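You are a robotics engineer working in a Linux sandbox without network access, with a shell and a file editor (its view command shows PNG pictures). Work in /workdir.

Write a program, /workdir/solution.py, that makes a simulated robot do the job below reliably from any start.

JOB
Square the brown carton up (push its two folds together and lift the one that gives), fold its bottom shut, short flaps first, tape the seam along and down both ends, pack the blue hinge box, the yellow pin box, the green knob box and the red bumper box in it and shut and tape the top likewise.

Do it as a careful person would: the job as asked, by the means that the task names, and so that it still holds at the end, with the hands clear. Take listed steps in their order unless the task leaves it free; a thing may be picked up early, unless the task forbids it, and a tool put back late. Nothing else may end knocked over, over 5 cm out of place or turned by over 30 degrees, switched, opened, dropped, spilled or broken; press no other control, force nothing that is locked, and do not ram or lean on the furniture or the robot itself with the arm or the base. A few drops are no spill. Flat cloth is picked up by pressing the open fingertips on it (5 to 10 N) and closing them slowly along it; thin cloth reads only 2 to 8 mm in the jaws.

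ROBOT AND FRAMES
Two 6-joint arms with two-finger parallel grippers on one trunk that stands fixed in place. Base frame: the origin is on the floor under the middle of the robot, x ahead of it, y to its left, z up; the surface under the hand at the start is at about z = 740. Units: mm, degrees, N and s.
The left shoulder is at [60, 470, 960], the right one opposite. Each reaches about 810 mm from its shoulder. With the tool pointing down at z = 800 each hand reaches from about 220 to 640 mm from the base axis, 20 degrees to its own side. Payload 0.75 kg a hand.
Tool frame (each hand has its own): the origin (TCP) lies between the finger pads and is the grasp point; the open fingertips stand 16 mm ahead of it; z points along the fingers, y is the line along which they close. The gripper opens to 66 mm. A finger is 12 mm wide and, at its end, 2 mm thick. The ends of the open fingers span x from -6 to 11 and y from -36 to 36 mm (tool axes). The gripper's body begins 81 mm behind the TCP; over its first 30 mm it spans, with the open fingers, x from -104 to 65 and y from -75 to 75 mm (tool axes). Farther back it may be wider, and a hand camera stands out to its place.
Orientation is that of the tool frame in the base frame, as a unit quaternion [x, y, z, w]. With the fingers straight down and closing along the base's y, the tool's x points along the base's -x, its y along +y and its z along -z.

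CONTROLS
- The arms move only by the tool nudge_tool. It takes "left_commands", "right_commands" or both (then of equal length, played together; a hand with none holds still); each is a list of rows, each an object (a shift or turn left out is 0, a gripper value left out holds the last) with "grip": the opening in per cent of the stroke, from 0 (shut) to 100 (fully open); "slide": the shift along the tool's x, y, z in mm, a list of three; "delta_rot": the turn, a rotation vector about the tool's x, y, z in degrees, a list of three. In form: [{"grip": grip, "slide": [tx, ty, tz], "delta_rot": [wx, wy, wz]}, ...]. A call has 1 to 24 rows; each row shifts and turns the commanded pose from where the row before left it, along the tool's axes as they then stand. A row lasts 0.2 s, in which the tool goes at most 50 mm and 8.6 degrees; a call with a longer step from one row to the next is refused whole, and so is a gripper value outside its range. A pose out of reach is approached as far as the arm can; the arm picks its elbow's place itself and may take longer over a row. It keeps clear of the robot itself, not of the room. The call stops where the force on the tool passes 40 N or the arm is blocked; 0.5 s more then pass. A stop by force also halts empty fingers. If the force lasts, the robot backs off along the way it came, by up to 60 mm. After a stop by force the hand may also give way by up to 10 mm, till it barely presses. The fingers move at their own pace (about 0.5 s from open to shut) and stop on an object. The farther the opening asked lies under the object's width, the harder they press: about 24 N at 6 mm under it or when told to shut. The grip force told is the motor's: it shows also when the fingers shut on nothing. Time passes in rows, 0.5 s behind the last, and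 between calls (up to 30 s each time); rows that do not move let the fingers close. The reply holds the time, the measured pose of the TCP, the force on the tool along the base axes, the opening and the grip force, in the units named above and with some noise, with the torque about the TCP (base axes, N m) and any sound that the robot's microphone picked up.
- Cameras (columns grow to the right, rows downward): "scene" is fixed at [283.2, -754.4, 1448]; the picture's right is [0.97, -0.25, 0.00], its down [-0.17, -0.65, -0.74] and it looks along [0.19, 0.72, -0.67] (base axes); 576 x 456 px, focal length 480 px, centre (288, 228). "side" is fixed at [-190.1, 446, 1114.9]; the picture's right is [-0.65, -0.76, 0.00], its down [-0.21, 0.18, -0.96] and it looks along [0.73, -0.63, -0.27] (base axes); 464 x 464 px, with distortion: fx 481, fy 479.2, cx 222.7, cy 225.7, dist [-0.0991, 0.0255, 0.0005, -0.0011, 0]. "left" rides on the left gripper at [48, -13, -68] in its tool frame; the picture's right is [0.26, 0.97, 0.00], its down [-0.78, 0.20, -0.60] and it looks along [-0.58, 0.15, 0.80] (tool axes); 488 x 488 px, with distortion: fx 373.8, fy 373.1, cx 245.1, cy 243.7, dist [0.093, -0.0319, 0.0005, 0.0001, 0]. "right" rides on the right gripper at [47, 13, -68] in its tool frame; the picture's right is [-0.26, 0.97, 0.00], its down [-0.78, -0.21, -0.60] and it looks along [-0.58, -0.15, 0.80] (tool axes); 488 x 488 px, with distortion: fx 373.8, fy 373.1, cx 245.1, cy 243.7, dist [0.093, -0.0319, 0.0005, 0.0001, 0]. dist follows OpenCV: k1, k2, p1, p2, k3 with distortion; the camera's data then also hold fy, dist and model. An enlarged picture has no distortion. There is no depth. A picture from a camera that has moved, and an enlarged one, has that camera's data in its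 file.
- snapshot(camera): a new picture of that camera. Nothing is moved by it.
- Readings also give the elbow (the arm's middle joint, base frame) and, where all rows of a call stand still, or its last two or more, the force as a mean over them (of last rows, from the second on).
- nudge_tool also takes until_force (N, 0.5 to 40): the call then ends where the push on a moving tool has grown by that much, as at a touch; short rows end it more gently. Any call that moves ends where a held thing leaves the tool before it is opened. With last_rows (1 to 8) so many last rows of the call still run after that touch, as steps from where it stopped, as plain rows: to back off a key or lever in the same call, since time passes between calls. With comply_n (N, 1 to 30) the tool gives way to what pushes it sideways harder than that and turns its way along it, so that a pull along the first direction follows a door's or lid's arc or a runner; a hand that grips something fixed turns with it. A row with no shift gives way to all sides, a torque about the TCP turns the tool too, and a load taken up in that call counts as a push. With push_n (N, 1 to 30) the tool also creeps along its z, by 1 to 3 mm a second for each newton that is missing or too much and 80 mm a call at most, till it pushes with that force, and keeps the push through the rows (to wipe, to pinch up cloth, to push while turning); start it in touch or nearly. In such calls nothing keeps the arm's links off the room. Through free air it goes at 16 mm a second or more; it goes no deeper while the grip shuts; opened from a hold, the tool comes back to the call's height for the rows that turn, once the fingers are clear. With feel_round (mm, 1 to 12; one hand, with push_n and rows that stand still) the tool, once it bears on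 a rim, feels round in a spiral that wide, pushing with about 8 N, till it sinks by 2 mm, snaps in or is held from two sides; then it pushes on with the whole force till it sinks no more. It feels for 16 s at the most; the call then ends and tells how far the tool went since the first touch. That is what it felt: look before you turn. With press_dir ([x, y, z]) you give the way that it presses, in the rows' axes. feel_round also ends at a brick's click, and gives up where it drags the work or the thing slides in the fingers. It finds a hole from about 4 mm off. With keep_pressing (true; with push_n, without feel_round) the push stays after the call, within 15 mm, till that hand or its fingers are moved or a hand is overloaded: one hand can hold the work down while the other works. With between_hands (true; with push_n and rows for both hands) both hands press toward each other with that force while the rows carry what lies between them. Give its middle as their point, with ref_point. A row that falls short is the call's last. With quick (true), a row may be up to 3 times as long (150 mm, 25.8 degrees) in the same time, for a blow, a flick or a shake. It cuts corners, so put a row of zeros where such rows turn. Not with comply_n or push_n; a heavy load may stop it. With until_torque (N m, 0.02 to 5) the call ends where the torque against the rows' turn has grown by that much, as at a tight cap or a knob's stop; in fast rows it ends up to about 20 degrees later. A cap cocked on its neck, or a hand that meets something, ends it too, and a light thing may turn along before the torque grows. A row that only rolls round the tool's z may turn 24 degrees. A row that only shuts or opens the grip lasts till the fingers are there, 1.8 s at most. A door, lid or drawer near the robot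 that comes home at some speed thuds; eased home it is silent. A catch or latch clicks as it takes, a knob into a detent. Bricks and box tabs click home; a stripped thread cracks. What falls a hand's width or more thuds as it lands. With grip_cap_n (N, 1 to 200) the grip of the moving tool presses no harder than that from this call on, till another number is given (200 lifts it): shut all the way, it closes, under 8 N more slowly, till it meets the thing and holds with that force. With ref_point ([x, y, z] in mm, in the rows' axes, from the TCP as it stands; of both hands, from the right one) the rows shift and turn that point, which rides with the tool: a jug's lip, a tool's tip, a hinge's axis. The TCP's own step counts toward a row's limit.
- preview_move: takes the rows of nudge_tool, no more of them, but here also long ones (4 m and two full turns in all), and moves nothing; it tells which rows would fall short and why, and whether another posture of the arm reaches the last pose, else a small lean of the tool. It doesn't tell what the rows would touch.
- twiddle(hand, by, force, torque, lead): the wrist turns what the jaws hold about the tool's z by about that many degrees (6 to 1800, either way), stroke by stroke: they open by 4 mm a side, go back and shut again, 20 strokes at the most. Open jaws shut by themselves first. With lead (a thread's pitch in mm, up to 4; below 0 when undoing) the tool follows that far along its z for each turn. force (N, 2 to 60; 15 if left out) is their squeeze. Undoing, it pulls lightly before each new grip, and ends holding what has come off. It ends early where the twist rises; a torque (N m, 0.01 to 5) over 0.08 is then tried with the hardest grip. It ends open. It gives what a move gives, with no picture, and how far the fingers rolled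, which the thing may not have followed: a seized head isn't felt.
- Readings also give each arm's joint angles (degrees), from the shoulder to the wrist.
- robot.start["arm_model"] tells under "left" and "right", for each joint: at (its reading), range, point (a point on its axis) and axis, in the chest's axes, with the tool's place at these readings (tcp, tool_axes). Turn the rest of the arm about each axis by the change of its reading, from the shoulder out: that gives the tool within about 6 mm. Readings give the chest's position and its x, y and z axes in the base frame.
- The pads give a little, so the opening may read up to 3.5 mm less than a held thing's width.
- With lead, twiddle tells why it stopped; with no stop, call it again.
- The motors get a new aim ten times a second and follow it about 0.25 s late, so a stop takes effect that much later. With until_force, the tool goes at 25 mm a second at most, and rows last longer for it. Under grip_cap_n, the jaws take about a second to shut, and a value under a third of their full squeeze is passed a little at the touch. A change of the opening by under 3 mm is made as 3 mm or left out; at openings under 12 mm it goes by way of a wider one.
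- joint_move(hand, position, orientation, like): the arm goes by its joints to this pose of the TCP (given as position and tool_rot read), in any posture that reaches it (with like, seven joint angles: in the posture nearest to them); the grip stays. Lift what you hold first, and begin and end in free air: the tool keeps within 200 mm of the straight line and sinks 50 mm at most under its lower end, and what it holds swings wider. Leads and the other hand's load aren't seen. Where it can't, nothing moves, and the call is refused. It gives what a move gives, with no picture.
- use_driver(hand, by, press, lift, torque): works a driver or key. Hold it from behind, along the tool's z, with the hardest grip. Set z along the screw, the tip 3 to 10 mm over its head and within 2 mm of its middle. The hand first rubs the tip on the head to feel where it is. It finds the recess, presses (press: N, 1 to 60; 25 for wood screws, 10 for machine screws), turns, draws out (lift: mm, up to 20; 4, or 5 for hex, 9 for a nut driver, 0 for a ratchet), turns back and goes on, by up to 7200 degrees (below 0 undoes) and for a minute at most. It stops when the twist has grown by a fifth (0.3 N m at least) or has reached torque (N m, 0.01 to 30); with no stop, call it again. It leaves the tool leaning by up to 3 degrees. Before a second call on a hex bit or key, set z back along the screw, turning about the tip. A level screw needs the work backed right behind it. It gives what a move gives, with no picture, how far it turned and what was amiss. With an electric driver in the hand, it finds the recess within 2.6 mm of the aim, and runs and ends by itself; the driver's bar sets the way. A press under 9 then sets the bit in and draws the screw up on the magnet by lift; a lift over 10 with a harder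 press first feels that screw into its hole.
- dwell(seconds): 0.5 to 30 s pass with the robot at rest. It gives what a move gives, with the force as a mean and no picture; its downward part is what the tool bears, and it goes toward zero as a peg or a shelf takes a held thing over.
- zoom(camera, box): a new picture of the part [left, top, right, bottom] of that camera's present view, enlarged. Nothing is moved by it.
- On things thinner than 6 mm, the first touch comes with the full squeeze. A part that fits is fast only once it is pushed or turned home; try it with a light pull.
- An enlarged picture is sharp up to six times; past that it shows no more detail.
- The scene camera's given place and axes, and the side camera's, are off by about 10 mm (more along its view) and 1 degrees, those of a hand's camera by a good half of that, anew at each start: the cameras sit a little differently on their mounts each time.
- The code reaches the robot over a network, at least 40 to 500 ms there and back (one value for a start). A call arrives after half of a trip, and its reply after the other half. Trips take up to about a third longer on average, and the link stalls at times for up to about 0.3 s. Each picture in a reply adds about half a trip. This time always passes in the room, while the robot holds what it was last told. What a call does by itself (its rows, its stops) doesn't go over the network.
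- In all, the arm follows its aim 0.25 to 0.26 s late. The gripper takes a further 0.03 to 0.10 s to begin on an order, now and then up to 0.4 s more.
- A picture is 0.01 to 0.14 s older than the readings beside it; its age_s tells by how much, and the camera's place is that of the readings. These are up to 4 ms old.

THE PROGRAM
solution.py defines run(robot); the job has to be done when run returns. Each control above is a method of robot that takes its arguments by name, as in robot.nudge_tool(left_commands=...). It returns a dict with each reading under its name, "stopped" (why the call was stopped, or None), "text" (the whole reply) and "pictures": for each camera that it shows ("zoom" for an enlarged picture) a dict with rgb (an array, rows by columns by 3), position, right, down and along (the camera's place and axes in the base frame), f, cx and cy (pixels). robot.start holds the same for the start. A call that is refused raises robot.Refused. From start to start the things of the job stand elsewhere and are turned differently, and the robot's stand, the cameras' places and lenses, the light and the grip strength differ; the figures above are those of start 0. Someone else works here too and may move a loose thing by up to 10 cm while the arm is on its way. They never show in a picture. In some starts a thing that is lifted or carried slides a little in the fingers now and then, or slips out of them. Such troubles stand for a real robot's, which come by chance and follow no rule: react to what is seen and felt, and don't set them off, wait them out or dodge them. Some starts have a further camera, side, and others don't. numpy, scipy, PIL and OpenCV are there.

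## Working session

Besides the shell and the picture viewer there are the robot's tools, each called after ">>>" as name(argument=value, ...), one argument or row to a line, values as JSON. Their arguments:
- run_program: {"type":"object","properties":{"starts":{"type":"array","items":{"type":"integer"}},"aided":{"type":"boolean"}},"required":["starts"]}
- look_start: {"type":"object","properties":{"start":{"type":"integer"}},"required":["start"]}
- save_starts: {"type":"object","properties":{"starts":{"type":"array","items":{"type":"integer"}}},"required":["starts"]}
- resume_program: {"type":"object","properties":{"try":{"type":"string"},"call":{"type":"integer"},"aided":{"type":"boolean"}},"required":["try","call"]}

Start 0 reads:
clock: 0.0
left_position: [270.1, 104.4, 1059.1]
left_tool_rot: [0.002, 1.0, 0.01, -0.006]
left_wrist_force: [0.1, -0.2, -0.4]
left_moment: [-0.01, -0.01, -0.03]
left_gripper_width: 66.1
left_grasp_force: 0.1
left_joint angles: [60.1, 13.3, 0.0, 72.9, 0.1, 95.2, 59.8]
left_elbow: [123.1, 360.0, 1238.0]
right_position: [322.7, -142.9, 993.2]
right_tool_rot: [-0.003, 1.0, -0.007, -0.006]
right_wrist_force: [0.0, 0.7, 0.0]
right_moment: [-0.02, -0.02, 0.01]
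right_gripper_width: 66.1
right_grasp_force: 0.1
right_joint angles: [51.2, 13.3, 0.0, 85.4, 0.1, 82.5, 50.9]
right_elbow: [139.9, -370.8, 1237.9]
chest position: [0.0, 0.1, 960.1]
chest axes: [[1.0, 0.0, 0.0], [0.0, 1.0, 0.0], [0.0, 0.0, 1.0]]
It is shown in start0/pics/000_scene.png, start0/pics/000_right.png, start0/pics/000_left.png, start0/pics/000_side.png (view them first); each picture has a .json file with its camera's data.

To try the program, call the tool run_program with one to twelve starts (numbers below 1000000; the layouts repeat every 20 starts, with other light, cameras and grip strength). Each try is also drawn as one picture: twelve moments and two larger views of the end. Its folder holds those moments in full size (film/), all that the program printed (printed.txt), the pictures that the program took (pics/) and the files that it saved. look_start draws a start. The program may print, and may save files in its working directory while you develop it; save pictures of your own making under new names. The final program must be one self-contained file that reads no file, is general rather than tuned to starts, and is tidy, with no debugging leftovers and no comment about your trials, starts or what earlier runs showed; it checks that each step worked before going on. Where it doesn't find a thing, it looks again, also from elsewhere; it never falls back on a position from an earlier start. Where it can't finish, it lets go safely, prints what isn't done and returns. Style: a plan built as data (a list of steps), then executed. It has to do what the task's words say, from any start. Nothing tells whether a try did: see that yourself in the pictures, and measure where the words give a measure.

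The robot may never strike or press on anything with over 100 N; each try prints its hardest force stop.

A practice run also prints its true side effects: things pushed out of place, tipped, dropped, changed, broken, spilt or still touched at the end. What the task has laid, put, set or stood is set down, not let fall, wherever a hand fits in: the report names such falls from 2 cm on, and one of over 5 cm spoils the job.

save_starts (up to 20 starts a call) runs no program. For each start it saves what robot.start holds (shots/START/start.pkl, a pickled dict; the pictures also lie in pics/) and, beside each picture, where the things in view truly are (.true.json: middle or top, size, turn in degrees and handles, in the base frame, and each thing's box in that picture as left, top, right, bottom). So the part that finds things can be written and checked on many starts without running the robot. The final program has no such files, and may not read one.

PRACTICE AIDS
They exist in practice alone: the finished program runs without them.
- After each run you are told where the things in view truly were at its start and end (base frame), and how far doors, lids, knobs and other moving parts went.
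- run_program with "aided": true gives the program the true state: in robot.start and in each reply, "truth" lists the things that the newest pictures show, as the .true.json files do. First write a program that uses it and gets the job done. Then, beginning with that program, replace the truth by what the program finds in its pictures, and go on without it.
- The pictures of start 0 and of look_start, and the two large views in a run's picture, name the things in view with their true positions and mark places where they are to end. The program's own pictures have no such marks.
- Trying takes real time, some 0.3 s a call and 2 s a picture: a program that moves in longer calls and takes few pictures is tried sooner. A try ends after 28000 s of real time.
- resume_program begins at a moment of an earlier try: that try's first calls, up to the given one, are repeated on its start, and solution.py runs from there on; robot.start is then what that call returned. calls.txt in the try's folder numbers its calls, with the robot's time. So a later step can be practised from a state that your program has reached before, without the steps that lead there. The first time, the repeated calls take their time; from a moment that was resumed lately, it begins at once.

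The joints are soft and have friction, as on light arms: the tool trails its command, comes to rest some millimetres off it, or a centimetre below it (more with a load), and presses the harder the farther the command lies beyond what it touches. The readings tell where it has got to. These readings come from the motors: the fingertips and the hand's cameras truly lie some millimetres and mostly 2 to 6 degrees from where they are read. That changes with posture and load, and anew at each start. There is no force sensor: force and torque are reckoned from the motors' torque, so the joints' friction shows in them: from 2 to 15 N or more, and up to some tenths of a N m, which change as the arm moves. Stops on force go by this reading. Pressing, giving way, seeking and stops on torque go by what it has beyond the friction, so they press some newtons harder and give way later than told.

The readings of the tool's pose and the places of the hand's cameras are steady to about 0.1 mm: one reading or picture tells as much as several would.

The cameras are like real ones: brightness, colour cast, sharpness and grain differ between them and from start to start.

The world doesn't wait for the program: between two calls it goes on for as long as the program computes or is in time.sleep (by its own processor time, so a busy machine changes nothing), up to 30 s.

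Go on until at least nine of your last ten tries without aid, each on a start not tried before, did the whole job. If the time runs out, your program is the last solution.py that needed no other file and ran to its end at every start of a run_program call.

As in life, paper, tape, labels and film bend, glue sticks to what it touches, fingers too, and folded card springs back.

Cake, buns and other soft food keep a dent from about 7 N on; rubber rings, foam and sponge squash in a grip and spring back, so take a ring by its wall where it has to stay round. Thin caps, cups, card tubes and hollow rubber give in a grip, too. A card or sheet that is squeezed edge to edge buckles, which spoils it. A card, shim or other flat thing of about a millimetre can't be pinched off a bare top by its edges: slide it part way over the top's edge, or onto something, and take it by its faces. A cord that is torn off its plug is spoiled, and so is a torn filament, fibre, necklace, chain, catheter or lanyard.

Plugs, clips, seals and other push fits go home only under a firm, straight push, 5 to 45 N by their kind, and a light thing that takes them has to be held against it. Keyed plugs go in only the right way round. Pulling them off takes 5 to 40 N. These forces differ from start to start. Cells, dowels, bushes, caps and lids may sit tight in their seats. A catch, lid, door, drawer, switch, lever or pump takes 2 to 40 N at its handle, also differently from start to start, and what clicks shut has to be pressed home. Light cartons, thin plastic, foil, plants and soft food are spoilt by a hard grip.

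```bash
cd /workdir; ls -laR . | head -50; cat start0/pics/*.json; nproc; free -g; python3 -c "import sys; print(sys.version)"; pip list 2>/dev/null
```

```text
.:
total 16
drwxr-xr-x  4 agent agent 4096 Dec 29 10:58 .
drwxr-xr-x 22 root  root  4096 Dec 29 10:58 ..
drwxr-xr-x  2 agent agent 4096 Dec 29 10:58 pics
drwxr-xr-x  3 agent agent 4096 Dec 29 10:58 start0

./pics:
total 8
drwxr-xr-x 2 agent agent 4096 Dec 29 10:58 .
drwxr-xr-x 4 agent agent 4096 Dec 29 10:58 ..

./start0:
total 12
drwxr-xr-x 3 agent agent 4096 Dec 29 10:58 .
drwxr-xr-x 4 agent agent 4096 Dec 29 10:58 ..
drwxr-xr-x 2 agent agent 4096 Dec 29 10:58 pics

./start0/pics:
total 1396
drwxr-xr-x 2 agent agent   4096 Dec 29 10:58 .
drwxr-xr-x 3 agent agent   4096 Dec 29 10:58 ..
-rw-r--r-- 1 agent agent    271 Jan  1  1970 000_left.json
-rw-r--r-- 1 agent agent 365847 Jan  1  1970 000_left.png
-rw-r--r-- 1 agent agent    274 Jan  1  1970 000_right.json
-rw-r--r-- 1 agent agent 297035 Jan  1  1970 000_right.png
-rw-r--r-- 1 agent agent    195 Jan  1  1970 000_scene.json
-rw-r--r-- 1 agent agent 403728 Jan  1  1970 000_scene.png
-rw-r--r-- 1 agent agent    277 Jan  1  1970 000_side.json
-rw-r--r-- 1 agent agent 329795 Jan  1  1970 000_side.png
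{"position": [223.4, 90.6, 1126.5], "right": [-0.2524, 0.9674, 0.0211], "down": [0.7826, 0.1912, 0.5924], "along": [0.5691, 0.166, -0.8053], "f": 373.8, "cx": 245.1, "cy": 243.7, "fy": 373.1, "dist": [0.093, -0.0319, 0.0005, 0.0001, 0], "model": "radial", "age_s": 0.033}{"position": [276.8, -129.0, 1061.9], "right": [0.2503, 0.968, -0.0173], "down": [0.7839, -0.192, 0.5904], "along": [0.5683, -0.1613, -0.8069], "f": 373.8, "cx": 245.1, "cy": 243.7, "fy": 373.1, "dist": [0.093, -0.0319, 0.0005, 0.0001, 0], "model": "radial", "age_s": 0.034}{"position": [283.2, -754.4, 1448.0], "right": [0.968, -0.251, 0.0], "down": [-0.1676, -0.6464, -0.7444], "along": [0.1868, 0.7205, -0.6678], "f": 480.5, "cx": 288.0, "cy": 228.0, "age_s": 0.073}{"position": [-190.1, 446.0, 1114.9], "right": [-0.6545, -0.7561, 0.0], "down": [-0.2073, 0.1795, -0.9617], "along": [0.7271, -0.6294, -0.2742], "f": 481.0, "cx": 222.7, "cy": 225.7, "fy": 479.2, "dist": [-0.0991, 0.0255, 0.0005, -0.0011, 0], "model": "radial", "age_s": 0.065}2
               total        used        free      shared  buff/cache   available
Mem:               3           0           3           0           0           3
Swap:              0           0           0
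3.13.15 (main, Aug  5 2026, 12:25:43) [GCC 15.3.0]
```

View /workdir/start0/pics/000_scene.png

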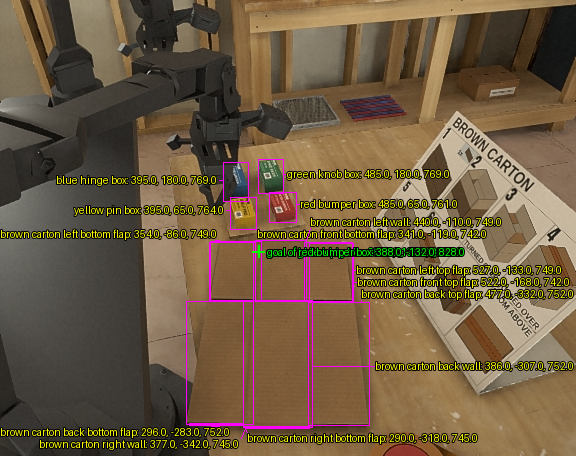

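View /workdir/start0/pics/000_right.png

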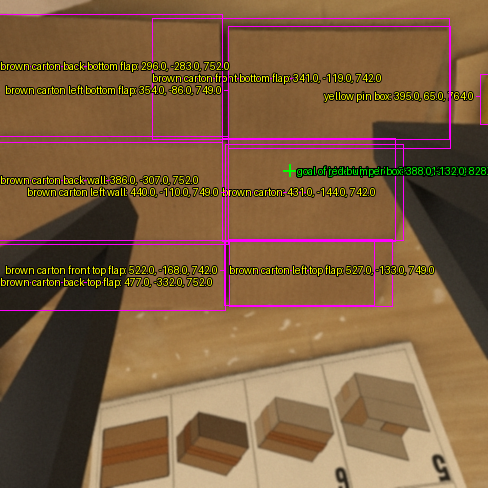

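View /workdir/start0/pics/000_left.png

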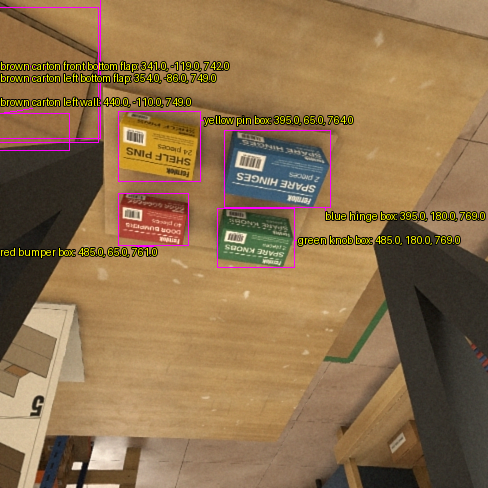

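View /workdir/start0/pics/000_side.png

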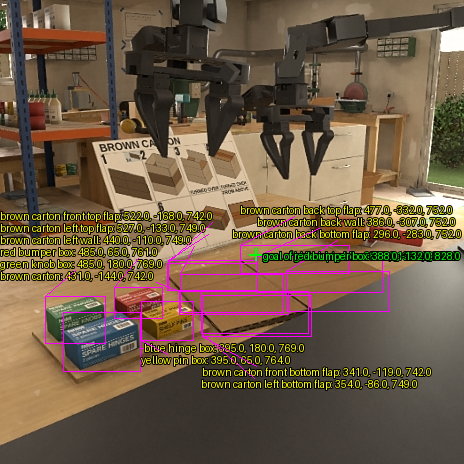

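>>> save_starts(
  starts=[0,1,2,3,4,5,6,7,8,9,10,11,12,13,14,15,16,17,18,19],
)

```text
shots/0: start.pkl, pics/000_scene.true.json, pics/000_right.true.json, pics/000_left.true.json, pics/000_side.true.json
shots/1: start.pkl, pics/000_scene.true.json, pics/000_right.true.json, pics/000_left.true.json, pics/000_side.true.json
shots/2: start.pkl, pics/000_scene.true.json, pics/000_right.true.json, pics/000_left.true.json, pics/000_side.true.json
shots/3: start.pkl, pics/000_scene.true.json, pics/000_right.true.json, pics/000_left.true.json, pics/000_side.true.json
shots/4: start.pkl, pics/000_scene.true.json, pics/000_right.true.json, pics/000_left.true.json, pics/000_side.true.json
shots/5: start.pkl, pics/000_scene.true.json, pics/000_right.true.json, pics/000_left.true.json, pics/000_side.true.json
shots/6: start.pkl, pics/000_scene.true.json, pics/000_right.true.json, pics/000_left.true.json, pics/000_side.true.json
shots/7: start.pkl, pics/000_scene.true.json, pics/000_right.true.json, pics/000_left.true.json, pics/000_side.true.json
shots/8: start.pkl, pics/000_scene.true.json, pics/000_right.true.json, pics/000_left.true.json, pics/000_side.true.json
shots/9: start.pkl, pics/000_scene.true.json, pics/000_right.true.json, pics/000_left.true.json, pics/000_side.true.json
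shots/10: start.pkl, pics/000_scene.true.json, pics/000_right.true.json, pics/000_left.true.json, pics/000_side.true.json
shots/11: start.pkl, pics/000_scene.true.json, pics/000_right.true.json, pics/000_left.true.json, pics/000_side.true.json
shots/12: start.pkl, pics/000_scene.true.json, pics/000_right.true.json, pics/000_left.true.json, pics/000_side.true.json
shots/13: start.pkl, pics/000_scene.true.json, pics/000_right.true.json, pics/000_left.true.json, pics/000_side.true.json
shots/14: start.pkl, pics/000_scene.true.json, pics/000_right.true.json, pics/000_left.true.json, pics/000_side.true.json
shots/15: start.pkl, pics/000_scene.true.json, pics/000_right.true.json, pics/000_left.true.json, pics/000_side.true.json
shots/16: start.pkl, pics/000_scene.true.json, pics/000_right.true.json, pics/000_left.true.json, pics/000_side.true.json
shots/17: start.pkl, pics/000_scene.true.json, pics/000_right.true.json, pics/000_left.true.json, pics/000_side.true.json
shots/18: start.pkl, pics/000_scene.true.json, pics/000_right.true.json, pics/000_left.true.json, pics/000_side.true.json
shots/19: start.pkl, pics/000_scene.true.json, pics/000_right.true.json, pics/000_left.true.json, pics/000_side.true.json
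```

```bash
cd /workdir; ls shots/0 shots/0/pics; cat shots/0/pics/000_scene.true.json; echo; python3 -c "
import pickle
s=pickle.load(open('shots/0/start.pkl','rb'))
for k,v in s.items():
    if k=='pictures':
        for c,p in v.items(): print(c,{a:(b if a!='rgb' else b.shape) for a,b in p.items()})
    else: print(k,repr(v))
"; python3 -c "import numpy,scipy,cv2,PIL;print(numpy.__version__,scipy.__version__,cv2.__version__,PIL.__version__)"; python3 -c "import mujoco" ; python3 -c "import matplotlib"; which gcc g++
```

```text
shots/0:
pics
start.pkl

shots/0/pics:
000_left.json
000_left.png
000_left.true.json
000_right.json
000_right.png
000_right.true.json
000_scene.json
000_scene.png
000_scene.true.json
000_side.json
000_side.png
000_side.true.json
{"time_s": 0.0, "things": [{"name": "brown carton", "centre": [431.0, -144.0, 742.0], "size": [240.0, 101.0, 4.0], "yaw": -105.0, "tilt": 0, "foot_top_z": [740.0, 743.0]}, {"name": "blue hinge box", "centre": [395.0, 180.0, 769.0], "size": [95.0, 50.0, 40.0], "yaw": -90.0, "tilt": 0, "foot_top_z": [749.0, 789.0], "box": [223, 162, 248, 201]}, {"name": "brown carton inside", "top": [388.0, -132.0, 828.0], "size": [228.0, 158.0], "yaw": -105.0}, {"name": "yellow pin box", "centre": [395.0, 65.0, 764.0], "size": [70.0, 45.0, 30.0], "yaw": -90.0, "tilt": 0, "foot_top_z": [749.0, 779.0], "box": [230, 197, 256, 229]}, {"name": "green knob box", "centre": [485.0, 180.0, 769.0], "size": [80.0, 45.0, 40.0], "yaw": -90.0, "tilt": 0, "foot_top_z": [749.0, 789.0], "box": [258, 159, 283, 193]}, {"name": "red bumper box", "centre": [485.0, 65.0, 761.0], "size": [70.0, 45.0, 25.0], "yaw": -90.0, "tilt": 0, "foot_top_z": [749.0, 774.0], "box": [269, 192, 296, 222]}, {"name": "brown carton front bottom flap", "centre": [341.0, -119.0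, 742.0], "handles": [[317.0, -72.0, 742.0]], "moves": "turns", "axis": [0.26, 0.96, 0.0], "pivot": [382.0, -130.0, 742.0], "now": 0.0, "shut_open": [90.0, 0.0], "box": [209, 242, 253, 301]}, {"name": "brown carton left bottom flap", "centre": [354.0, -86.0, 749.0], "handles": [[313.0, -103.0, 750.0]], "moves": "turns", "axis": [-0.26, -0.96, 0.03], "pivot": [395.0, -97.0, 749.0], "now": 0.0, "shut_open": [90.0, 0.0], "box": [210, 241, 261, 300]}, {"name": "brown carton left wall", "centre": [440.0, -110.0, 749.0], "moves": "turns", "axis": [-0.96, 0.26, 0.0], "pivot": [418.0, -192.0, 750.0], "now": 2.0, "shut_open": [90.0, 0.0], "box": [255, 240, 306, 301]}, {"name": "brown carton back bottom flap", "centre": [296.0, -283.0, 752.0], "handles": [[252.0, -311.0, 752.0]], "moves": "turns", "axis": [-0.26, -0.96, 0.0], "pivot": [338.0, -294.0, 752.0], "now": 0.0, "shut_open": [90.0, 0.0], "box": [186, 301, 253, 424]}, {"name": "brown carton back wall", "centre": [386.0, -307.0, 752.0], "moves": "turns", "axis": [-0.96, 0.26, 0.0], "pivot": [355.0, -423.0, 750.0], "now": 178.0, "shut_open": [90.0, 0.0], "box": [243, 300, 312, 427]}, {"name": "brown carton right bottom flap", "centre": [290.0, -318.0, 745.0], "handles": [[264.0, -282.0, 744.0]], "moves": "turns", "axis": [0.26, 0.96, -0.03], "pivot": [332.0, -329.0, 745.0], "now": -0.0, "shut_open": [90.0, 0.0], "box": [189, 423, 243, 425]}, {"name": "brown carton left top flap", "centre": [527.0, -133.0, 749.0], "handles": [[561.0, -143.0, 749.0]], "moves": "turns", "axis": [0.26, 0.96, -0.03], "pivot": [485.0, -122.0, 749.0], "now": 0.0, "shut_open": [90.0, 0.0], "box": [304, 242, 352, 301]}, {"name": "brown carton right wall", "centre": [377.0, -342.0, 745.0], "moves": "turns", "axis": [-0.96, 0.26, 0.0], "pivot": [400.0,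 -259.0, 743.0], "now": 2.0, "shut_open": [90.0, 0.0], "box": [245, 426, 309, 428]}, {"name": "brown carton front top flap", "centre": [522.0, -168.0, 742.0], "handles": [[555.0, -177.0, 742.0]], "moves": "turns", "axis": [-0.26, -0.96, 0.0], "pivot": [480.0, -157.0, 742.0], "now": 0.0, "shut_open": [90.0, 0.0], "box": [309, 243, 353, 302]}, {"name": "brown carton back top flap", "centre": [477.0, -332.0, 752.0], "handles": [[510.0, -341.0, 752.0]], "moves": "turns", "axis": [0.26, 0.96, 0.0], "pivot": [435.0, -321.0, 752.0], "now": 0.0, "shut_open": [90.0, 0.0], "box": [308, 302, 369, 425]}]}
stopped None
text 'clock: 0.0\nleft_position: [270.1, 104.4, 1059.1]\nleft_tool_rot: [0.002, 1.0, 0.01, -0.006]\nleft_wrist_force: [0.1, -0.2, -0.4]\nleft_moment: [-0.01, -0.01, -0.03]\nleft_gripper_width: 66.1\nleft_grasp_force: 0.1\nleft_joint angles: [60.1, 13.3, 0.0, 72.9, 0.1, 95.2, 59.8]\nleft_elbow: [123.1, 360.0, 1238.0]\nright_position: [322.7, -142.9, 993.2]\nright_tool_rot: [-0.003, 1.0, -0.007, -0.006]\nright_wrist_force: [0.0, 0.7, 0.0]\nright_moment: [-0.02, -0.02, 0.01]\nright_gripper_width: 66.1\nright_grasp_force: 0.1\nright_joint angles: [51.2, 13.3, 0.0, 85.4, 0.1, 82.5, 50.9]\nright_elbow: [139.9, -370.8, 1237.9]\nchest position: [0.0, 0.1, 960.1]\nchest axes: [[1.0, 0.0, 0.0], [0.0, 1.0, 0.0], [0.0, 0.0, 1.0]]'
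clock 0.0
left_position [270.1, 104.4, 1059.1]
left_tool_rot [0.002, 1.0, 0.01, -0.006]
left_wrist_force [0.1, -0.2, -0.4]
left_moment [-0.01, -0.01, -0.03]
left_gripper_width 66.1
left_grasp_force 0.1
left_joint angles [60.1, 13.3, 0.0, 72.9, 0.1, 95.2, 59.8]
left_elbow [123.1, 360.0, 1238.0]
right_position [322.7, -142.9, 993.2]
right_tool_rot [-0.003, 1.0, -0.007, -0.006]
right_wrist_force [0.0, 0.7, 0.0]
right_moment [-0.02, -0.02, 0.01]
right_gripper_width 66.1
right_grasp_force 0.1
right_joint angles [51.2, 13.3, 0.0, 85.4, 0.1, 82.5, 50.9]
right_elbow [139.9, -370.8, 1237.9]
chest position [0.0, 0.1, 960.1]
chest axes [[1.0, 0.0, 0.0], [0.0, 1.0, 0.0], [0.0, 0.0, 1.0]]
scene {'position': array([ 283.2, -754.4, 1448. ]), 'right': array([ 0.968, -0.251,  0.   ]), 'down': array([-0.1676, -0.6464, -0.7444]), 'along': array([ 0.1868,  0.7205, -0.6678]), 'f': 480.5, 'cx': 288.0, 'cy': 228.0, 'age_s': 0.073, 'rgb': (456, 576, 3)}
right {'position': array([ 276.8, -129. , 1061.9]), 'right': array([ 0.2503,  0.968 , -0.0173]), 'down': array([ 0.7839, -0.192 ,  0.5904]), 'along': array([ 0.5683, -0.1613, -0.8069]), 'f': 373.8, 'cx': 245.1, 'cy': 243.7, 'fy': 373.1, 'dist': array([ 0.093 , -0.0319,  0.0005,  0.0001,  0.    ]), 'model': 'radial', 'age_s': 0.034, 'rgb': (488, 488, 3)}
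left {'position': array([ 223.4,   90.6, 1126.5]), 'right': array([-0.2524,  0.9674,  0.0211]), 'down': array([0.7826, 0.1912, 0.5924]), 'along': array([ 0.5691,  0.166 , -0.8053]), 'f': 373.8, 'cx': 245.1, 'cy': 243.7, 'fy': 373.1, 'dist': array([ 0.093 , -0.0319,  0.0005,  0.0001,  0.    ]), 'model': 'radial', 'age_s': 0.033, 'rgb': (488, 488, 3)}
side {'position': array([-190.1,  446. , 1114.9]), 'right': array([-0.6545, -0.7561,  0.    ]), 'down': array([-0.2073,  0.1795, -0.9617]), 'along': array([ 0.7271, -0.6294, -0.2742]), 'f': 481.0, 'cx': 222.7, 'cy': 225.7, 'fy': 479.2, 'dist': array([-0.0991,  0.0255,  0.0005, -0.0011,  0.    ]), 'model': 'radial', 'age_s': 0.065, 'rgb': (464, 464, 3)}
arm_model {'left': {'at': [60.11, 13.26, 0.0, 72.87, 0.06, 95.16, 59.82], 'range': [[-175.0, 175.0], [-104.0, 70.0], [0.0, 0.0], [2.0, 178.0], [-175.0, 175.0], [-105.0, 126.0], [-175.0, 175.0]], 'point': [[60.0, 470.0, -48.1], [60.0, 470.0, 0.0], [60.0, 470.0, 0.0], [123.2, 360.1, 278.3], [222.6, 187.1, 291.8], [272.3, 100.6, 298.6], [271.0, 102.6, 193.9]], 'axis': [[0.0, 0.0, -1.0], [0.867, 0.4983, 0.0], [0.0, 0.0, 0.0], [0.867, 0.4983, 0.0], [-0.4971, 0.865, -0.0674], [0.8671, 0.4982, -0.0011], [0.0122, -0.019, 0.9997]], 'slides': [False, False, False, False, False, False, False], 'tcp': [270.0, 104.4, 98.9], 'tool_axes': [[-0.9999, 0.0042, 0.0115], [0.0045, 0.9998, 0.019], [-0.0114, 0.019, -0.9998]]}, 'right': {'at': [51.21, 13.32, 0.0, 85.36, 0.07, 82.46, 50.86], 'range': [[-175.0, 175.0], [-104.0, 70.0], [0.0, 0.0], [2.0, 178.0], [-175.0, 175.0], [-105.0, 126.0], [-175.0, 175.0]], 'point': [[60.0, -470.0, -48.0], [60.0, -470.0, 0.0], [60.0, -470.0, 0.0], [139.6, -371.0, 278.2], [263.5, -216.9, 248.0], [325.4, -139.8, 232.9], [324.0, -141.4, 128.2]], 'axis': [[0.0, 0.0, 1.0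], [-0.7794, 0.6265, 0.0], [0.0, 0.0, 0.0], [-0.7794, 0.6265, 0.0], [0.6194, 0.7705, -0.1509], [-0.7793, 0.6267, 0.0012], [-0.0134, -0.0147, -0.9998]], 'slides': [False, False, False, False, False, False, False], 'tcp': [322.8, -142.8, 33.2], 'tool_axes': [[-0.9999, -0.005, 0.0126], [-0.0052, 0.9999, -0.0147], [-0.0126, -0.0147, -0.9998]]}}
2.3.5 1.16.1 4.12.0 12.3.0Traceback (most recent call last):
  File "<string>", line 1, in <module>
    import matplotlib
ModuleNotFoundError: No module named 'matplotlib'
which: no gcc in (/usr/local/sbin:/usr/local/bin:/usr/sbin:/usr/bin:/sbin:/bin)
which: no g++ in (/usr/local/sbin:/usr/local/bin:/usr/sbin:/usr/bin:/sbin:/bin)
```

```bash
cd /workdir; mkdir -p tmp; python3 -c "
from PIL import Image
for cam in ['scene']:
  for b in range(2):
    ims=[Image.open(f'shots/{i}/pics/000_{cam}.png') for i in range(b*9,b*9+9)]
    w,h=ims[0].size
    M=Image.new('RGB',(w*3,h*3))
    for i,im in enumerate(ims): M.paste(im,((i%3)*w,(i//3)*h))
    M.save(f'tmp/m_{cam}{b}.png')
"
```

```text
(no output)
```

View /workdir/tmp/m_scene0.png

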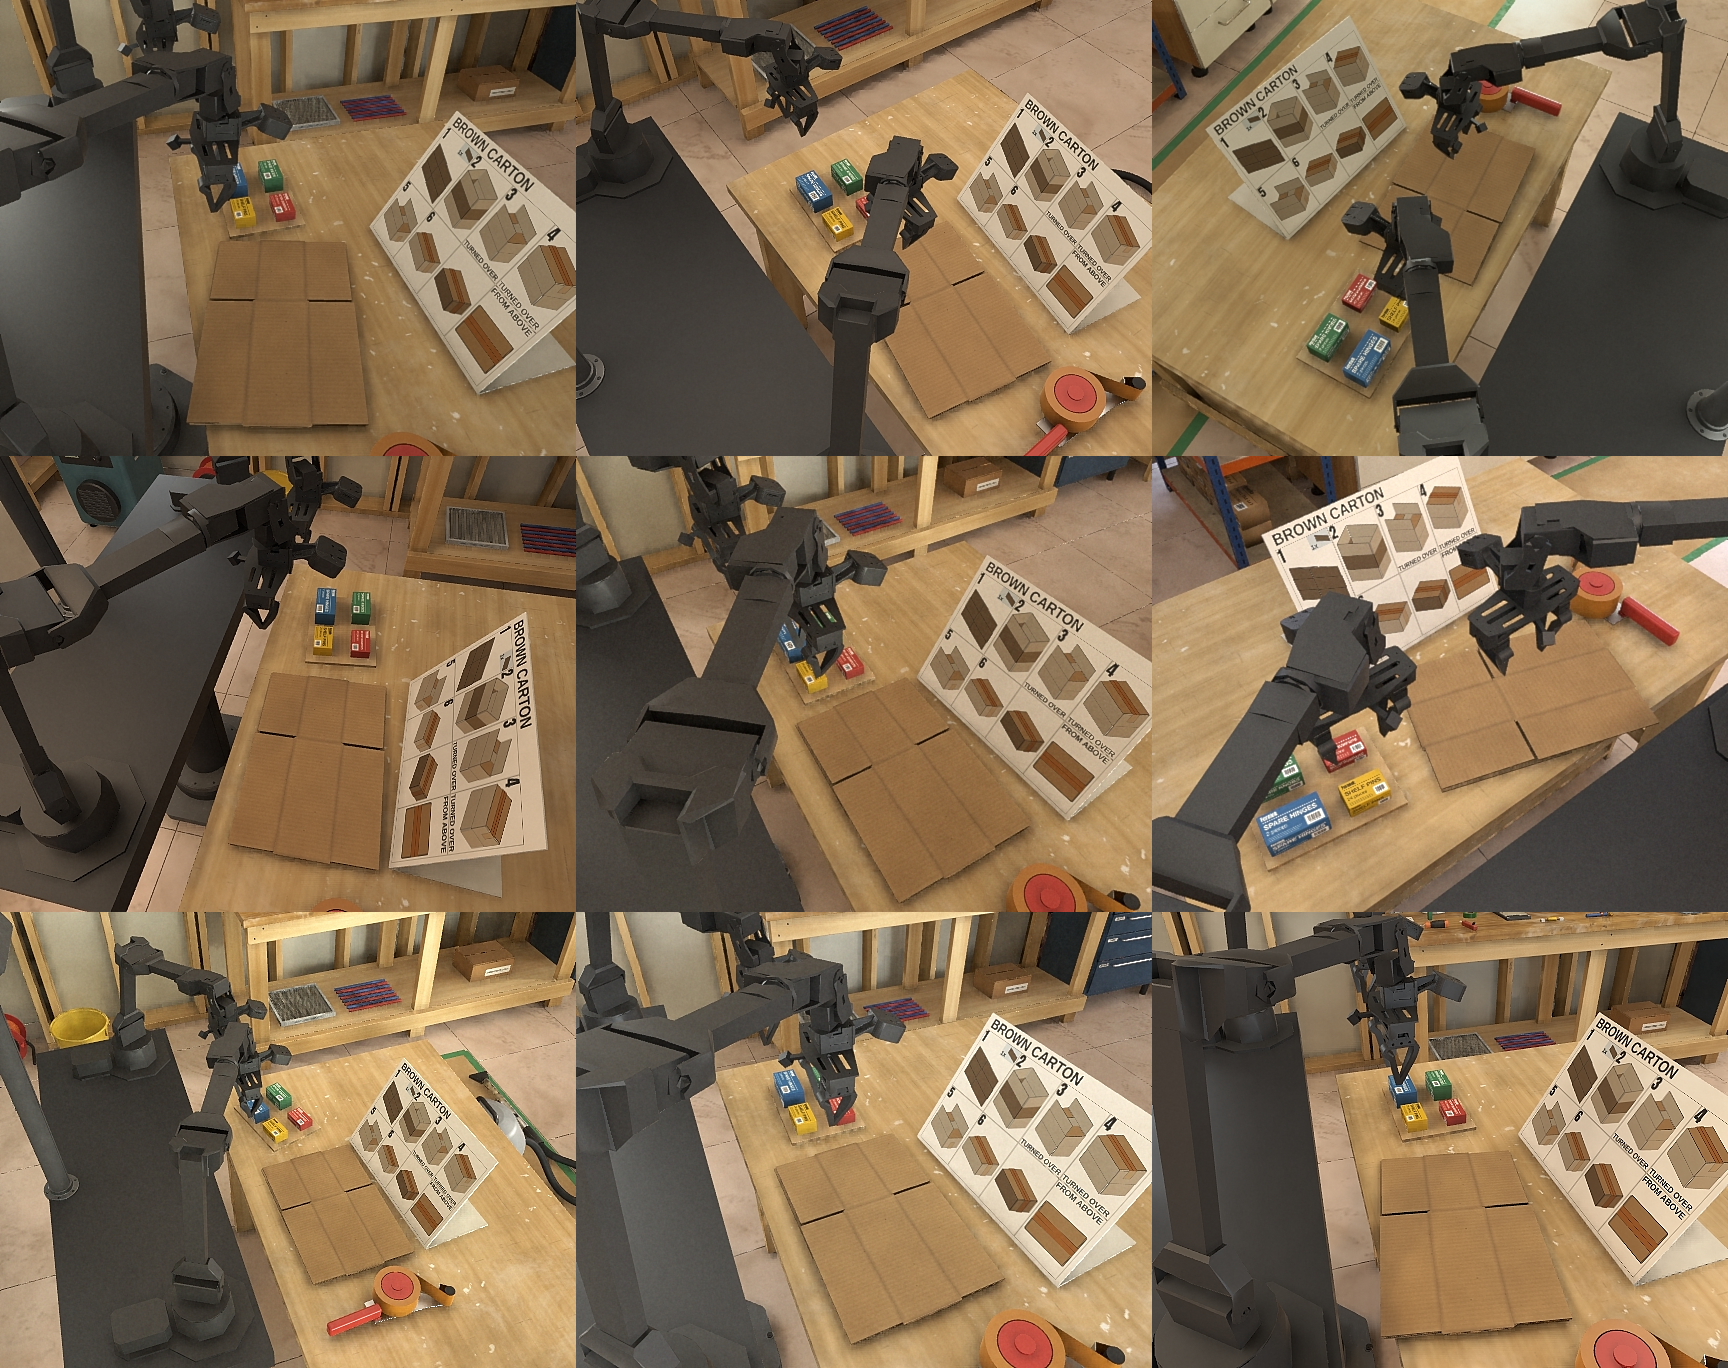

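```bash
cd /workdir; python3 -c "
import json,glob,pickle
for i in range(20):
    T={}
    for c in ['scene','left','right','side']:
        try: d=json.load(open(f'shots/{i}/pics/000_{c}.true.json'))
        except: continue
        for t in d['things']: T.setdefault(t['name'],t)
    s=pickle.load(open(f'shots/{i}/start.pkl','rb'))
    print(i, list(s['pictures']), s['left_position'], s['right_position'], s['chest position'], s['pictures']['scene']['position'], s['pictures']['scene']['f'])
    for n,t in T.items():
        if 'flap' in n or 'wall' in n: continue
        print('   ',n,{k:v for k,v in t.items() if k not in('name','box','tilt')})
" | cut -c1-220 | head -90
```

```text
0 ['scene', 'right', 'left', 'side'] [270.1, 104.4, 1059.1] [322.7, -142.9, 993.2] [0.0, 0.1, 960.1] [ 283.2 -754.4 1448. ] 480.5
    brown carton {'centre': [431.0, -144.0, 742.0], 'size': [240.0, 101.0, 4.0], 'yaw': -105.0, 'foot_top_z': [740.0, 743.0]}
    blue hinge box {'centre': [395.0, 180.0, 769.0], 'size': [95.0, 50.0, 40.0], 'yaw': -90.0, 'foot_top_z': [749.0, 789.0]}
    brown carton inside {'top': [388.0, -132.0, 828.0], 'size': [228.0, 158.0], 'yaw': -105.0}
    yellow pin box {'centre': [395.0, 65.0, 764.0], 'size': [70.0, 45.0, 30.0], 'yaw': -90.0, 'foot_top_z': [749.0, 779.0]}
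    green knob box {'centre': [485.0, 180.0, 769.0], 'size': [80.0, 45.0, 40.0], 'yaw': -90.0, 'foot_top_z': [749.0, 789.0]}
    red bumper box {'centre': [485.0, 65.0, 761.0], 'size': [70.0, 45.0, 25.0], 'yaw': -90.0, 'foot_top_z': [749.0, 774.0]}
1 ['scene', 'right', 'left', 'side'] [374.1, 186.2, 1016.5] [389.8, -148.2, 975.7] [0.1, -0.0, 960.1] [ -41.7 -712.7 1864.3] 626.4
    brown carton {'centre': [467.0, -139.0, 742.0], 'size': [240.0, 101.0, 4.0], 'yaw': -100.0, 'foot_top_z': [740.0, 743.0]}
    blue hinge box {'centre': [405.0, 196.0, 769.0], 'size': [95.0, 50.0, 40.0], 'yaw': -94.0, 'foot_top_z': [749.0, 789.0]}
    brown carton inside {'top': [423.0, -131.0, 828.0], 'size': [228.0, 158.0], 'yaw': -100.0}
    yellow pin box {'centre': [397.0, 81.0, 764.0], 'size': [70.0, 45.0, 30.0], 'yaw': -94.0, 'foot_top_z': [749.0, 779.0]}
    green knob box {'centre': [495.0, 189.0, 769.0], 'size': [80.0, 45.0, 40.0], 'yaw': -94.0, 'foot_top_z': [749.0, 789.0]}
    red bumper box {'centre': [487.0, 75.0, 761.0], 'size': [70.0, 45.0, 25.0], 'yaw': -94.0, 'foot_top_z': [749.0, 774.0]}
    spares board {'centre': [446.0, 138.0, 744.0], 'size': [230.0, 170.0, 9.0], 'yaw': -94.0, 'foot_top_z': [740.0, 749.0]}
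2 ['scene', 'right', 'left', 'side'] [341.0, 94.1, 1000.1] [416.7, -228.3, 982.3] [-0.1, -0.0, 960.0] [  77.7  504.  1924.2] 626.4
    brown carton {'centre': [435.0, -176.0, 742.0], 'size': [240.0, 101.0, 4.0], 'yaw': -86.0, 'foot_top_z': [740.0, 743.0]}
    blue hinge box {'centre': [395.0, 180.0, 769.0], 'size': [95.0, 50.0, 40.0], 'yaw': -90.0, 'foot_top_z': [749.0, 789.0]}
    brown carton inside {'top': [391.0, -180.0, 828.0], 'size': [228.0, 158.0], 'yaw': -86.0}
    yellow pin box {'centre': [395.0, 65.0, 764.0], 'size': [70.0, 45.0, 30.0], 'yaw': -90.0, 'foot_top_z': [749.0, 779.0]}
    green knob box {'centre': [485.0, 180.0, 769.0], 'size': [80.0, 45.0, 40.0], 'yaw': -90.0, 'foot_top_z': [749.0, 789.0]}
    red bumper box {'centre': [485.0, 65.0, 761.0], 'size': [70.0, 45.0, 25.0], 'yaw': -90.0, 'foot_top_z': [749.0, 774.0]}
    spares board {'centre': [440.0, 125.0, 744.0], 'size': [230.0, 170.0, 9.0], 'yaw': -90.0, 'foot_top_z': [740.0, 749.0]}
    carton leaflet {'centre': [763.0, -198.0, 873.0], 'size': [420.0, 193.0, 265.0], 'yaw': -99.0, 'foot_top_z': [740.0, 1005.0]}
3 ['scene', 'right', 'left', 'side'] [327.0, 134.9, 994.6] [324.8, -139.0, 1057.1] [-0.0, 0.0, 959.9] [ 472.7 -648.  1574.3] 433.3
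    brown carton {'centre': [427.0, -151.0, 742.0], 'size': [240.0, 101.0, 4.0], 'yaw': -87.0, 'foot_top_z': [740.0, 743.0]}
    blue hinge box {'centre': [378.0, 180.0, 769.0], 'size': [95.0, 50.0, 40.0], 'yaw': -83.0, 'foot_top_z': [749.0, 789.0]}
    brown carton inside {'top': [382.0, -153.0, 828.0], 'size': [228.0, 158.0], 'yaw': -87.0}
    yellow pin box {'centre': [392.0, 66.0, 764.0], 'size': [70.0, 45.0, 30.0], 'yaw': -83.0, 'foot_top_z': [749.0, 779.0]}
    green knob box {'centre': [467.0, 191.0, 769.0], 'size': [80.0, 45.0, 40.0], 'yaw': -83.0, 'foot_top_z': [749.0, 789.0]}
    red bumper box {'centre': [481.0, 76.0, 761.0], 'size': [70.0, 45.0, 25.0], 'yaw': -83.0, 'foot_top_z': [749.0, 774.0]}
    spares board {'centre': [429.0, 131.0, 744.0], 'size': [230.0, 170.0, 9.0], 'yaw': -83.0, 'foot_top_z': [740.0, 749.0]}
4 ['scene', 'right', 'left', 'side'] [275.1, 91.6, 1067.7] [322.1, -145.7, 1056.1] [-0.0, 0.1, 960.0] [ 138.1 -612.8 1541. ] 486.4
    brown carton {'centre': [453.0, -137.0, 742.0], 'size': [240.0, 101.0, 4.0], 'yaw': -90.0, 'foot_top_z': [740.0, 743.0]}
    blue hinge box {'centre': [404.0, 186.0, 769.0], 'size': [95.0, 50.0, 40.0], 'yaw': -92.0, 'foot_top_z': [749.0, 789.0]}
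    brown carton inside {'top': [409.0, -137.0, 828.0], 'size': [228.0, 158.0], 'yaw': -90.0}
    yellow pin box {'centre': [400.0, 71.0, 764.0], 'size': [70.0, 45.0, 30.0], 'yaw': -92.0, 'foot_top_z': [749.0, 779.0]}
    green knob box {'centre': [494.0, 183.0, 769.0], 'size': [80.0, 45.0, 40.0], 'yaw': -92.0, 'foot_top_z': [749.0, 789.0]}
    red bumper box {'centre': [490.0, 68.0, 761.0], 'size': [70.0, 45.0, 25.0], 'yaw': -92.0, 'foot_top_z': [749.0, 774.0]}
    spares board {'centre': [447.0, 130.0, 744.0], 'size': [230.0, 170.0, 9.0], 'yaw': -92.0, 'foot_top_z': [740.0, 749.0]}
5 ['scene', 'right', 'left', 'side'] [337.5, 104.2, 999.4] [321.9, -145.0, 1006.6] [-0.2, 0.1, 959.9] [ -30.8  255.7 1572.8] 588.0
    brown carton {'centre': [431.0, -179.0, 742.0], 'size': [240.0, 101.0, 4.0], 'yaw': -107.0, 'foot_top_z': [740.0, 743.0]}
    blue hinge box {'centre': [412.0, 192.0, 769.0], 'size': [95.0, 50.0, 40.0], 'yaw': -97.0, 'foot_top_z': [749.0, 789.0]}
    brown carton inside {'top': [388.0, -166.0, 828.0], 'size': [228.0, 158.0], 'yaw': -107.0}
    yellow pin box {'centre': [397.0, 78.0, 764.0], 'size': [70.0, 45.0, 30.0], 'yaw': -97.0, 'foot_top_z': [749.0, 779.0]}
    green knob box {'centre': [502.0, 181.0, 769.0], 'size': [80.0, 45.0, 40.0], 'yaw': -97.0, 'foot_top_z': [749.0, 789.0]}
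    red bumper box {'centre': [487.0, 66.0, 761.0], 'size': [70.0, 45.0, 25.0], 'yaw': -97.0, 'foot_top_z': [749.0, 774.0]}
    spares board {'centre': [450.0, 132.0, 744.0], 'size': [230.0, 170.0, 9.0], 'yaw': -97.0, 'foot_top_z': [740.0, 749.0]}
6 ['scene', 'right', 'left', 'side'] [273.6, 95.7, 1076.7] [271.6, -98.4, 1073.2] [-0.1, -0.2, 960.0] [   23.7 -1174.4  2077.6] 626.4
    brown carton {'centre': [458.0, -142.0, 742.0], 'size': [240.0, 101.0, 4.0], 'yaw': -89.0, 'foot_top_z': [740.0, 743.0]}
    blue hinge box {'centre': [367.0, 197.0, 769.0], 'size': [95.0, 50.0, 40.0], 'yaw': -74.0, 'foot_top_z': [749.0, 789.0]}
    brown carton inside {'top': [414.0, -143.0, 828.0], 'size': [228.0, 158.0], 'yaw': -89.0}
    yellow pin box {'centre': [398.0, 87.0, 764.0], 'size': [70.0, 45.0, 30.0], 'yaw': -74.0, 'foot_top_z': [749.0, 779.0]}
    green knob box {'centre': [454.0, 222.0, 769.0], 'size': [80.0, 45.0, 40.0], 'yaw': -74.0, 'foot_top_z': [749.0, 789.0]}
    red bumper box {'centre': [485.0, 111.0, 761.0], 'size': [70.0, 45.0, 25.0], 'yaw': -74.0, 'foot_top_z': [749.0, 774.0]}
    spares board {'centre': [425.0, 156.0, 744.0], 'size': [230.0, 170.0, 9.0], 'yaw': -74.0, 'foot_top_z': [740.0, 749.0]}
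7 ['scene', 'right', 'left', 'side'] [338.4, 101.4, 986.7] [368.6, -195.8, 999.7] [0.1, 0.0, 960.1] [ 168.3 -745.7 1438.1] 486.1
    brown carton {'centre': [435.0, -149.0, 742.0], 'size': [240.0, 101.0, 4.0], 'yaw': -89.0, 'foot_top_z': [740.0, 743.0]}
    blue hinge box {'centre': [399.0, 187.0, 769.0], 'size': [95.0, 50.0, 40.0], 'yaw': -92.0, 'foot_top_z': [749.0, 789.0]}
    brown carton inside {'top': [391.0, -150.0, 828.0], 'size': [228.0, 158.0], 'yaw': -89.0}
    yellow pin box {'centre': [395.0, 73.0, 764.0], 'size': [70.0, 45.0, 30.0], 'yaw': -92.0, 'foot_top_z': [749.0, 779.0]}
    green knob box {'centre': [489.0, 184.0, 769.0], 'size': [80.0, 45.0, 40.0], 'yaw': -92.0, 'foot_top_z': [749.0, 789.0]}
    red bumper box {'centre': [485.0, 69.0, 761.0], 'size': [70.0, 45.0, 25.0], 'yaw': -92.0, 'foot_top_z': [749.0, 774.0]}
    spares board {'centre': [442.0, 131.0, 744.0], 'size': [230.0, 170.0, 9.0], 'yaw': -92.0, 'foot_top_z': [740.0, 749.0]}
8 ['scene', 'right', 'left', 'side'] [324.7, 140.1, 1035.4] [324.4, -138.9, 1010.9] [0.1, -0.2, 960.0] [ 210.5 -827.7 1387.2] 492.5
    brown carton {'centre': [413.0, -172.0, 742.0], 'size': [240.0, 101.0, 4.0], 'yaw': -100.0, 'foot_top_z': [740.0, 743.0]}
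    blue hinge box {'centre': [396.0, 189.0, 769.0], 'size': [95.0, 50.0, 40.0], 'yaw': -90.0, 'foot_top_z': [749.0, 789.0]}
    brown carton inside {'top': [369.0, -164.0, 828.0], 'size': [228.0, 158.0], 'yaw': -100.0}
    yellow pin box {'centre': [397.0, 74.0, 764.0], 'size': [70.0, 45.0, 30.0], 'yaw': -90.0, 'foot_top_z': [749.0, 779.0]}
    green knob box {'centre': [486.0, 189.0, 769.0], 'size': [80.0, 45.0, 40.0], 'yaw': -90.0, 'foot_top_z': [749.0, 789.0]}
    red bumper box {'centre': [487.0, 74.0, 761.0], 'size': [70.0, 45.0, 25.0], 'yaw': -90.0, 'foot_top_z': [749.0, 774.0]}
    spares board {'centre': [442.0, 134.0, 744.0], 'size': [230.0, 170.0, 9.0], 'yaw': -90.0, 'foot_top_z': [740.0, 749.0]}
9 ['scene', 'right', 'left', 'side'] [267.4, 111.6, 1066.6] [328.6, -128.1, 994.4] [-0.0, -0.1, 960.1] [ 191.1 -763.2 1390.9] 489.6
    brown carton {'centre': [419.0, -130.0, 742.0], 'size': [240.0, 101.0, 4.0], 'yaw': -91.0, 'foot_top_z': [740.0, 743.0]}
    blue hinge box {'centre': [395.0, 188.0, 769.0], 'size': [95.0, 50.0, 40.0], 'yaw': -91.0, 'foot_top_z': [749.0, 789.0]}
    brown carton inside {'top': [375.0, -129.0, 828.0], 'size': [228.0, 158.0], 'yaw': -91.0}
    yellow pin box {'centre': [392.0, 73.0, 764.0], 'size': [70.0, 45.0, 30.0], 'yaw': -91.0, 'foot_top_z': [749.0, 779.0]}
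    green knob box {'centre': [484.0, 186.0, 769.0], 'size': [80.0, 45.0, 40.0], 'yaw': -91.0, 'foot_top_z': [749.0, 789.0]}
    red bumper box {'centre': [482.0, 71.0, 761.0], 'size': [70.0, 45.0, 25.0], 'yaw': -91.0, 'foot_top_z': [749.0, 774.0]}
10 ['scene', 'right', 'left', 'side'] [340.6, 91.3, 981.5] [319.6, -151.1, 1065.2] [-0.0, 0.1, 959.9] [ 328.4 -978.5 1757. ] 617.7
    brown carton {'centre': [416.0, -170.0, 742.0], 'size': [240.0, 101.0, 4.0], 'yaw': -76.0, 'foot_top_z': [740.0, 743.0]}
    blue hinge box {'centre': [395.0, 180.0, 769.0], 'size': [95.0, 50.0, 40.0], 'yaw': -90.0, 'foot_top_z': [749.0, 789.0]}
    brown carton inside {'top': [372.0, -181.0, 828.0], 'size': [228.0, 158.0], 'yaw': -76.0}
    yellow pin box {'centre': [395.0, 65.0, 764.0], 'size': [70.0, 45.0, 30.0], 'yaw': -90.0, 'foot_top_z': [749.0, 779.0]}
    green knob box {'centre': [485.0, 180.0, 769.0], 'size': [80.0, 45.0, 40.0], 'yaw': -90.0, 'foot_top_z': [749.0, 789.0]}
    red bumper box {'centre': [485.0, 65.0, 761.0], 'size': [70.0, 45.0, 25.0], 'yaw': -90.0, 'foot_top_z': [749.0, 774.0]}
    spares board {'centre': [440.0, 125.0, 744.0], 'size': [230.0, 170.0, 9.0], 'yaw': -90.0, 'foot_top_z': [740.0, 749.0]}
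11 ['scene', 'right', 'left', 'side'] [282.0, 64.2, 1050.2] [348.0, -231.1, 1068.4] [-0.1, 0.1, 959.9] [ 176.7  527.8 1491.9] 587.6
    brown carton {'centre': [444.0, -178.0, 742.0], 'size': [240.0, 101.0, 4.0], 'yaw': -95.0, 'foot_top_z': [740.0, 743.0]}
    blue hinge box {'centre': [395.0, 180.0, 769.0], 'size': [95.0, 50.0, 40.0], 'yaw': -90.0, 'foot_top_z': [749.0, 789.0]}
```

>>> look_start(
  start=6,
)

```text
clock: 0.0
left_position: [273.6, 95.7, 1076.7]
left_tool_rot: [0.001, 1.0, 0.01, -0.006]
left_wrist_force: [-0.2, 0.4, -0.6]
left_moment: [0.03, 0.01, -0.03]
left_gripper_width: 65.9
left_grasp_force: 0.0
left_joint angles: [60.3, 15.8, 0.0, 65.8, 0.1, 99.7, 60.1]
left_elbow: [129.1, 349.1, 1232.0]
right_position: [271.6, -98.4, 1073.2]
right_tool_rot: [-0.003, 1.0, -0.007, -0.005]
right_wrist_force: [0.2, 0.3, -0.3]
right_moment: [0.02, 0.0, -0.01]
right_gripper_width: 65.9
right_grasp_force: 0.0
right_joint angles: [60.3, 14.6, 0.0, 68.2, 0.2, 98.2, 59.9]
right_elbow: [125.9, -354.1, 1235.1]
chest position: [-0.1, -0.2, 960.0]
chest axes: [[1.0, 0.0004, 0.0], [-0.0004, 1.0, 0.0], [0.0, 0.0, 1.0]]
pictures: runs/002_start6/pics/000_scene.png, runs/002_start6/pics/000_right.png, runs/002_start6/pics/000_left.png, runs/002_start6/pics/000_side.png
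```

```bash
cd /workdir; python3 -c "
import json,glob,pickle
names=set()
for i in range(20):
    T={}
    for c in ['scene','left','right','side']:
        try: d=json.load(open(f'shots/{i}/pics/000_{c}.true.json'))
        except: continue
        for t in d['things']: T.setdefault(t['name'],t)
    names|=set(T)
    def f(n):
        t=T.get(n)
        return '-' if t is None else '%s y%d'%([int(x) for x in t['centre']],t['yaw'])
    print(i,'carton',f('brown carton'),'blue',f('blue hinge box'),'leaf',f('carton leaflet'), [ (n,T[n]) for n in T if 'tape' in n][:1] if i<7 else [(n,f(n)) for n in T if 'tape' in n and 'yaw' in T[n]])
print(names)
"; python3 -c "
from PIL import Image
im=Image.open('shots/3/pics/000_scene.png').crop((370,140,576,440)).rotate(90,expand=True).resize((1200,824),Image.LANCZOS); im.save('tmp/a.png')"
```

```text
0 carton [431, -144, 742] y-105 blue [395, 180, 769] y-90 leaf - []
1 carton [467, -139, 742] y-100 blue [405, 196, 769] y-94 leaf - []
2 carton [435, -176, 742] y-86 blue [395, 180, 769] y-90 leaf [763, -198, 873] y-99 []
3 carton [427, -151, 742] y-87 blue [378, 180, 769] y-83 leaf - []
4 carton [453, -137, 742] y-90 blue [404, 186, 769] y-92 leaf - []
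5 carton [431, -179, 742] y-107 blue [412, 192, 769] y-97 leaf - []
6 carton [458, -142, 742] y-89 blue [367, 197, 769] y-74 leaf - []
7 carton [435, -149, 742] y-89 blue [399, 187, 769] y-92 leaf - []
8 carton [413, -172, 742] y-100 blue [396, 189, 769] y-90 leaf - []
9 carton [419, -130, 742] y-91 blue [395, 188, 769] y-91 leaf - []
10 carton [416, -170, 742] y-76 blue [395, 180, 769] y-90 leaf - []
11 carton [444, -178, 742] y-95 blue [395, 180, 769] y-90 leaf - []
12 carton [465, -182, 742] y-89 blue [392, 183, 769] y-87 leaf - []
13 carton [466, -178, 742] y-92 blue [425, 196, 769] y-104 leaf - []
14 carton [449, -124, 742] y-100 blue [388, 191, 769] y-88 leaf - []
15 carton [422, -169, 742] y-105 blue [444, 210, 769] y-113 leaf - []
16 carton [463, -189, 742] y-83 blue [356, 166, 769] y-69 leaf - []
17 carton [440, -150, 742] y-90 blue [395, 180, 769] y-90 leaf - []
18 carton [440, -150, 742] y-90 blue [395, 180, 769] y-90 leaf - []
19 carton [440, -150, 742] y-90 blue [395, 180, 769] y-90 leaf - []
{'brown carton back wall', 'brown carton inside', 'brown carton back bottom flap', 'brown carton left wall', 'yellow pin box', 'spares board', 'red bumper box', 'brown carton', 'green knob box', 'brown carton right wall', 'brown carton right bottom flap', 'brown carton front top flap', 'carton leaflet', 'brown carton left bottom flap', 'brown carton front bottom flap', 'blue hinge box', 'brown carton left top flap', 'brown carton back top flap'}
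```

View /workdir/runs/002_start6/pics/000_scene.png

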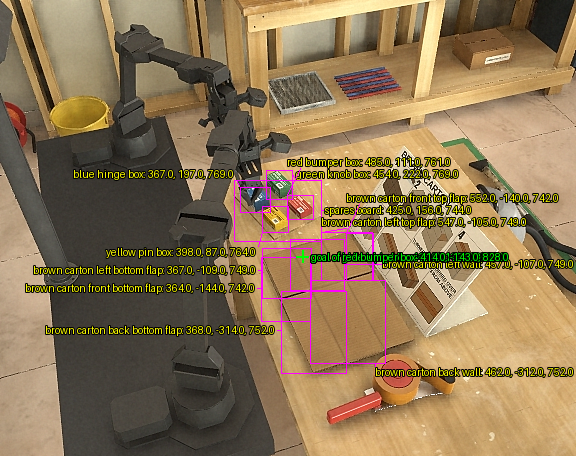

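```bash
cd /workdir; cat > solution.py <<'E'
from PIL import Image
def run(robot):
    def z(cam,box,name):
        r=robot.zoom(camera=cam,box=box)
        p=r['pictures']['zoom']
        print(name,{k:(v if k!='rgb' else v.shape) for k,v in p.items()})
        Image.fromarray(p['rgb']).save(name+'.png')
        print(r['text'][:300])
    print(robot.start.get('truth'))
    z('scene',[310,330,470,456],'gun')
    z('scene',[230,220,430,390],'carton')
    z('side',[60,100,300,300],'leaf')
    print([m for m in dir(robot) if not m.startswith('_')])
E
```

```text
(no output)
```

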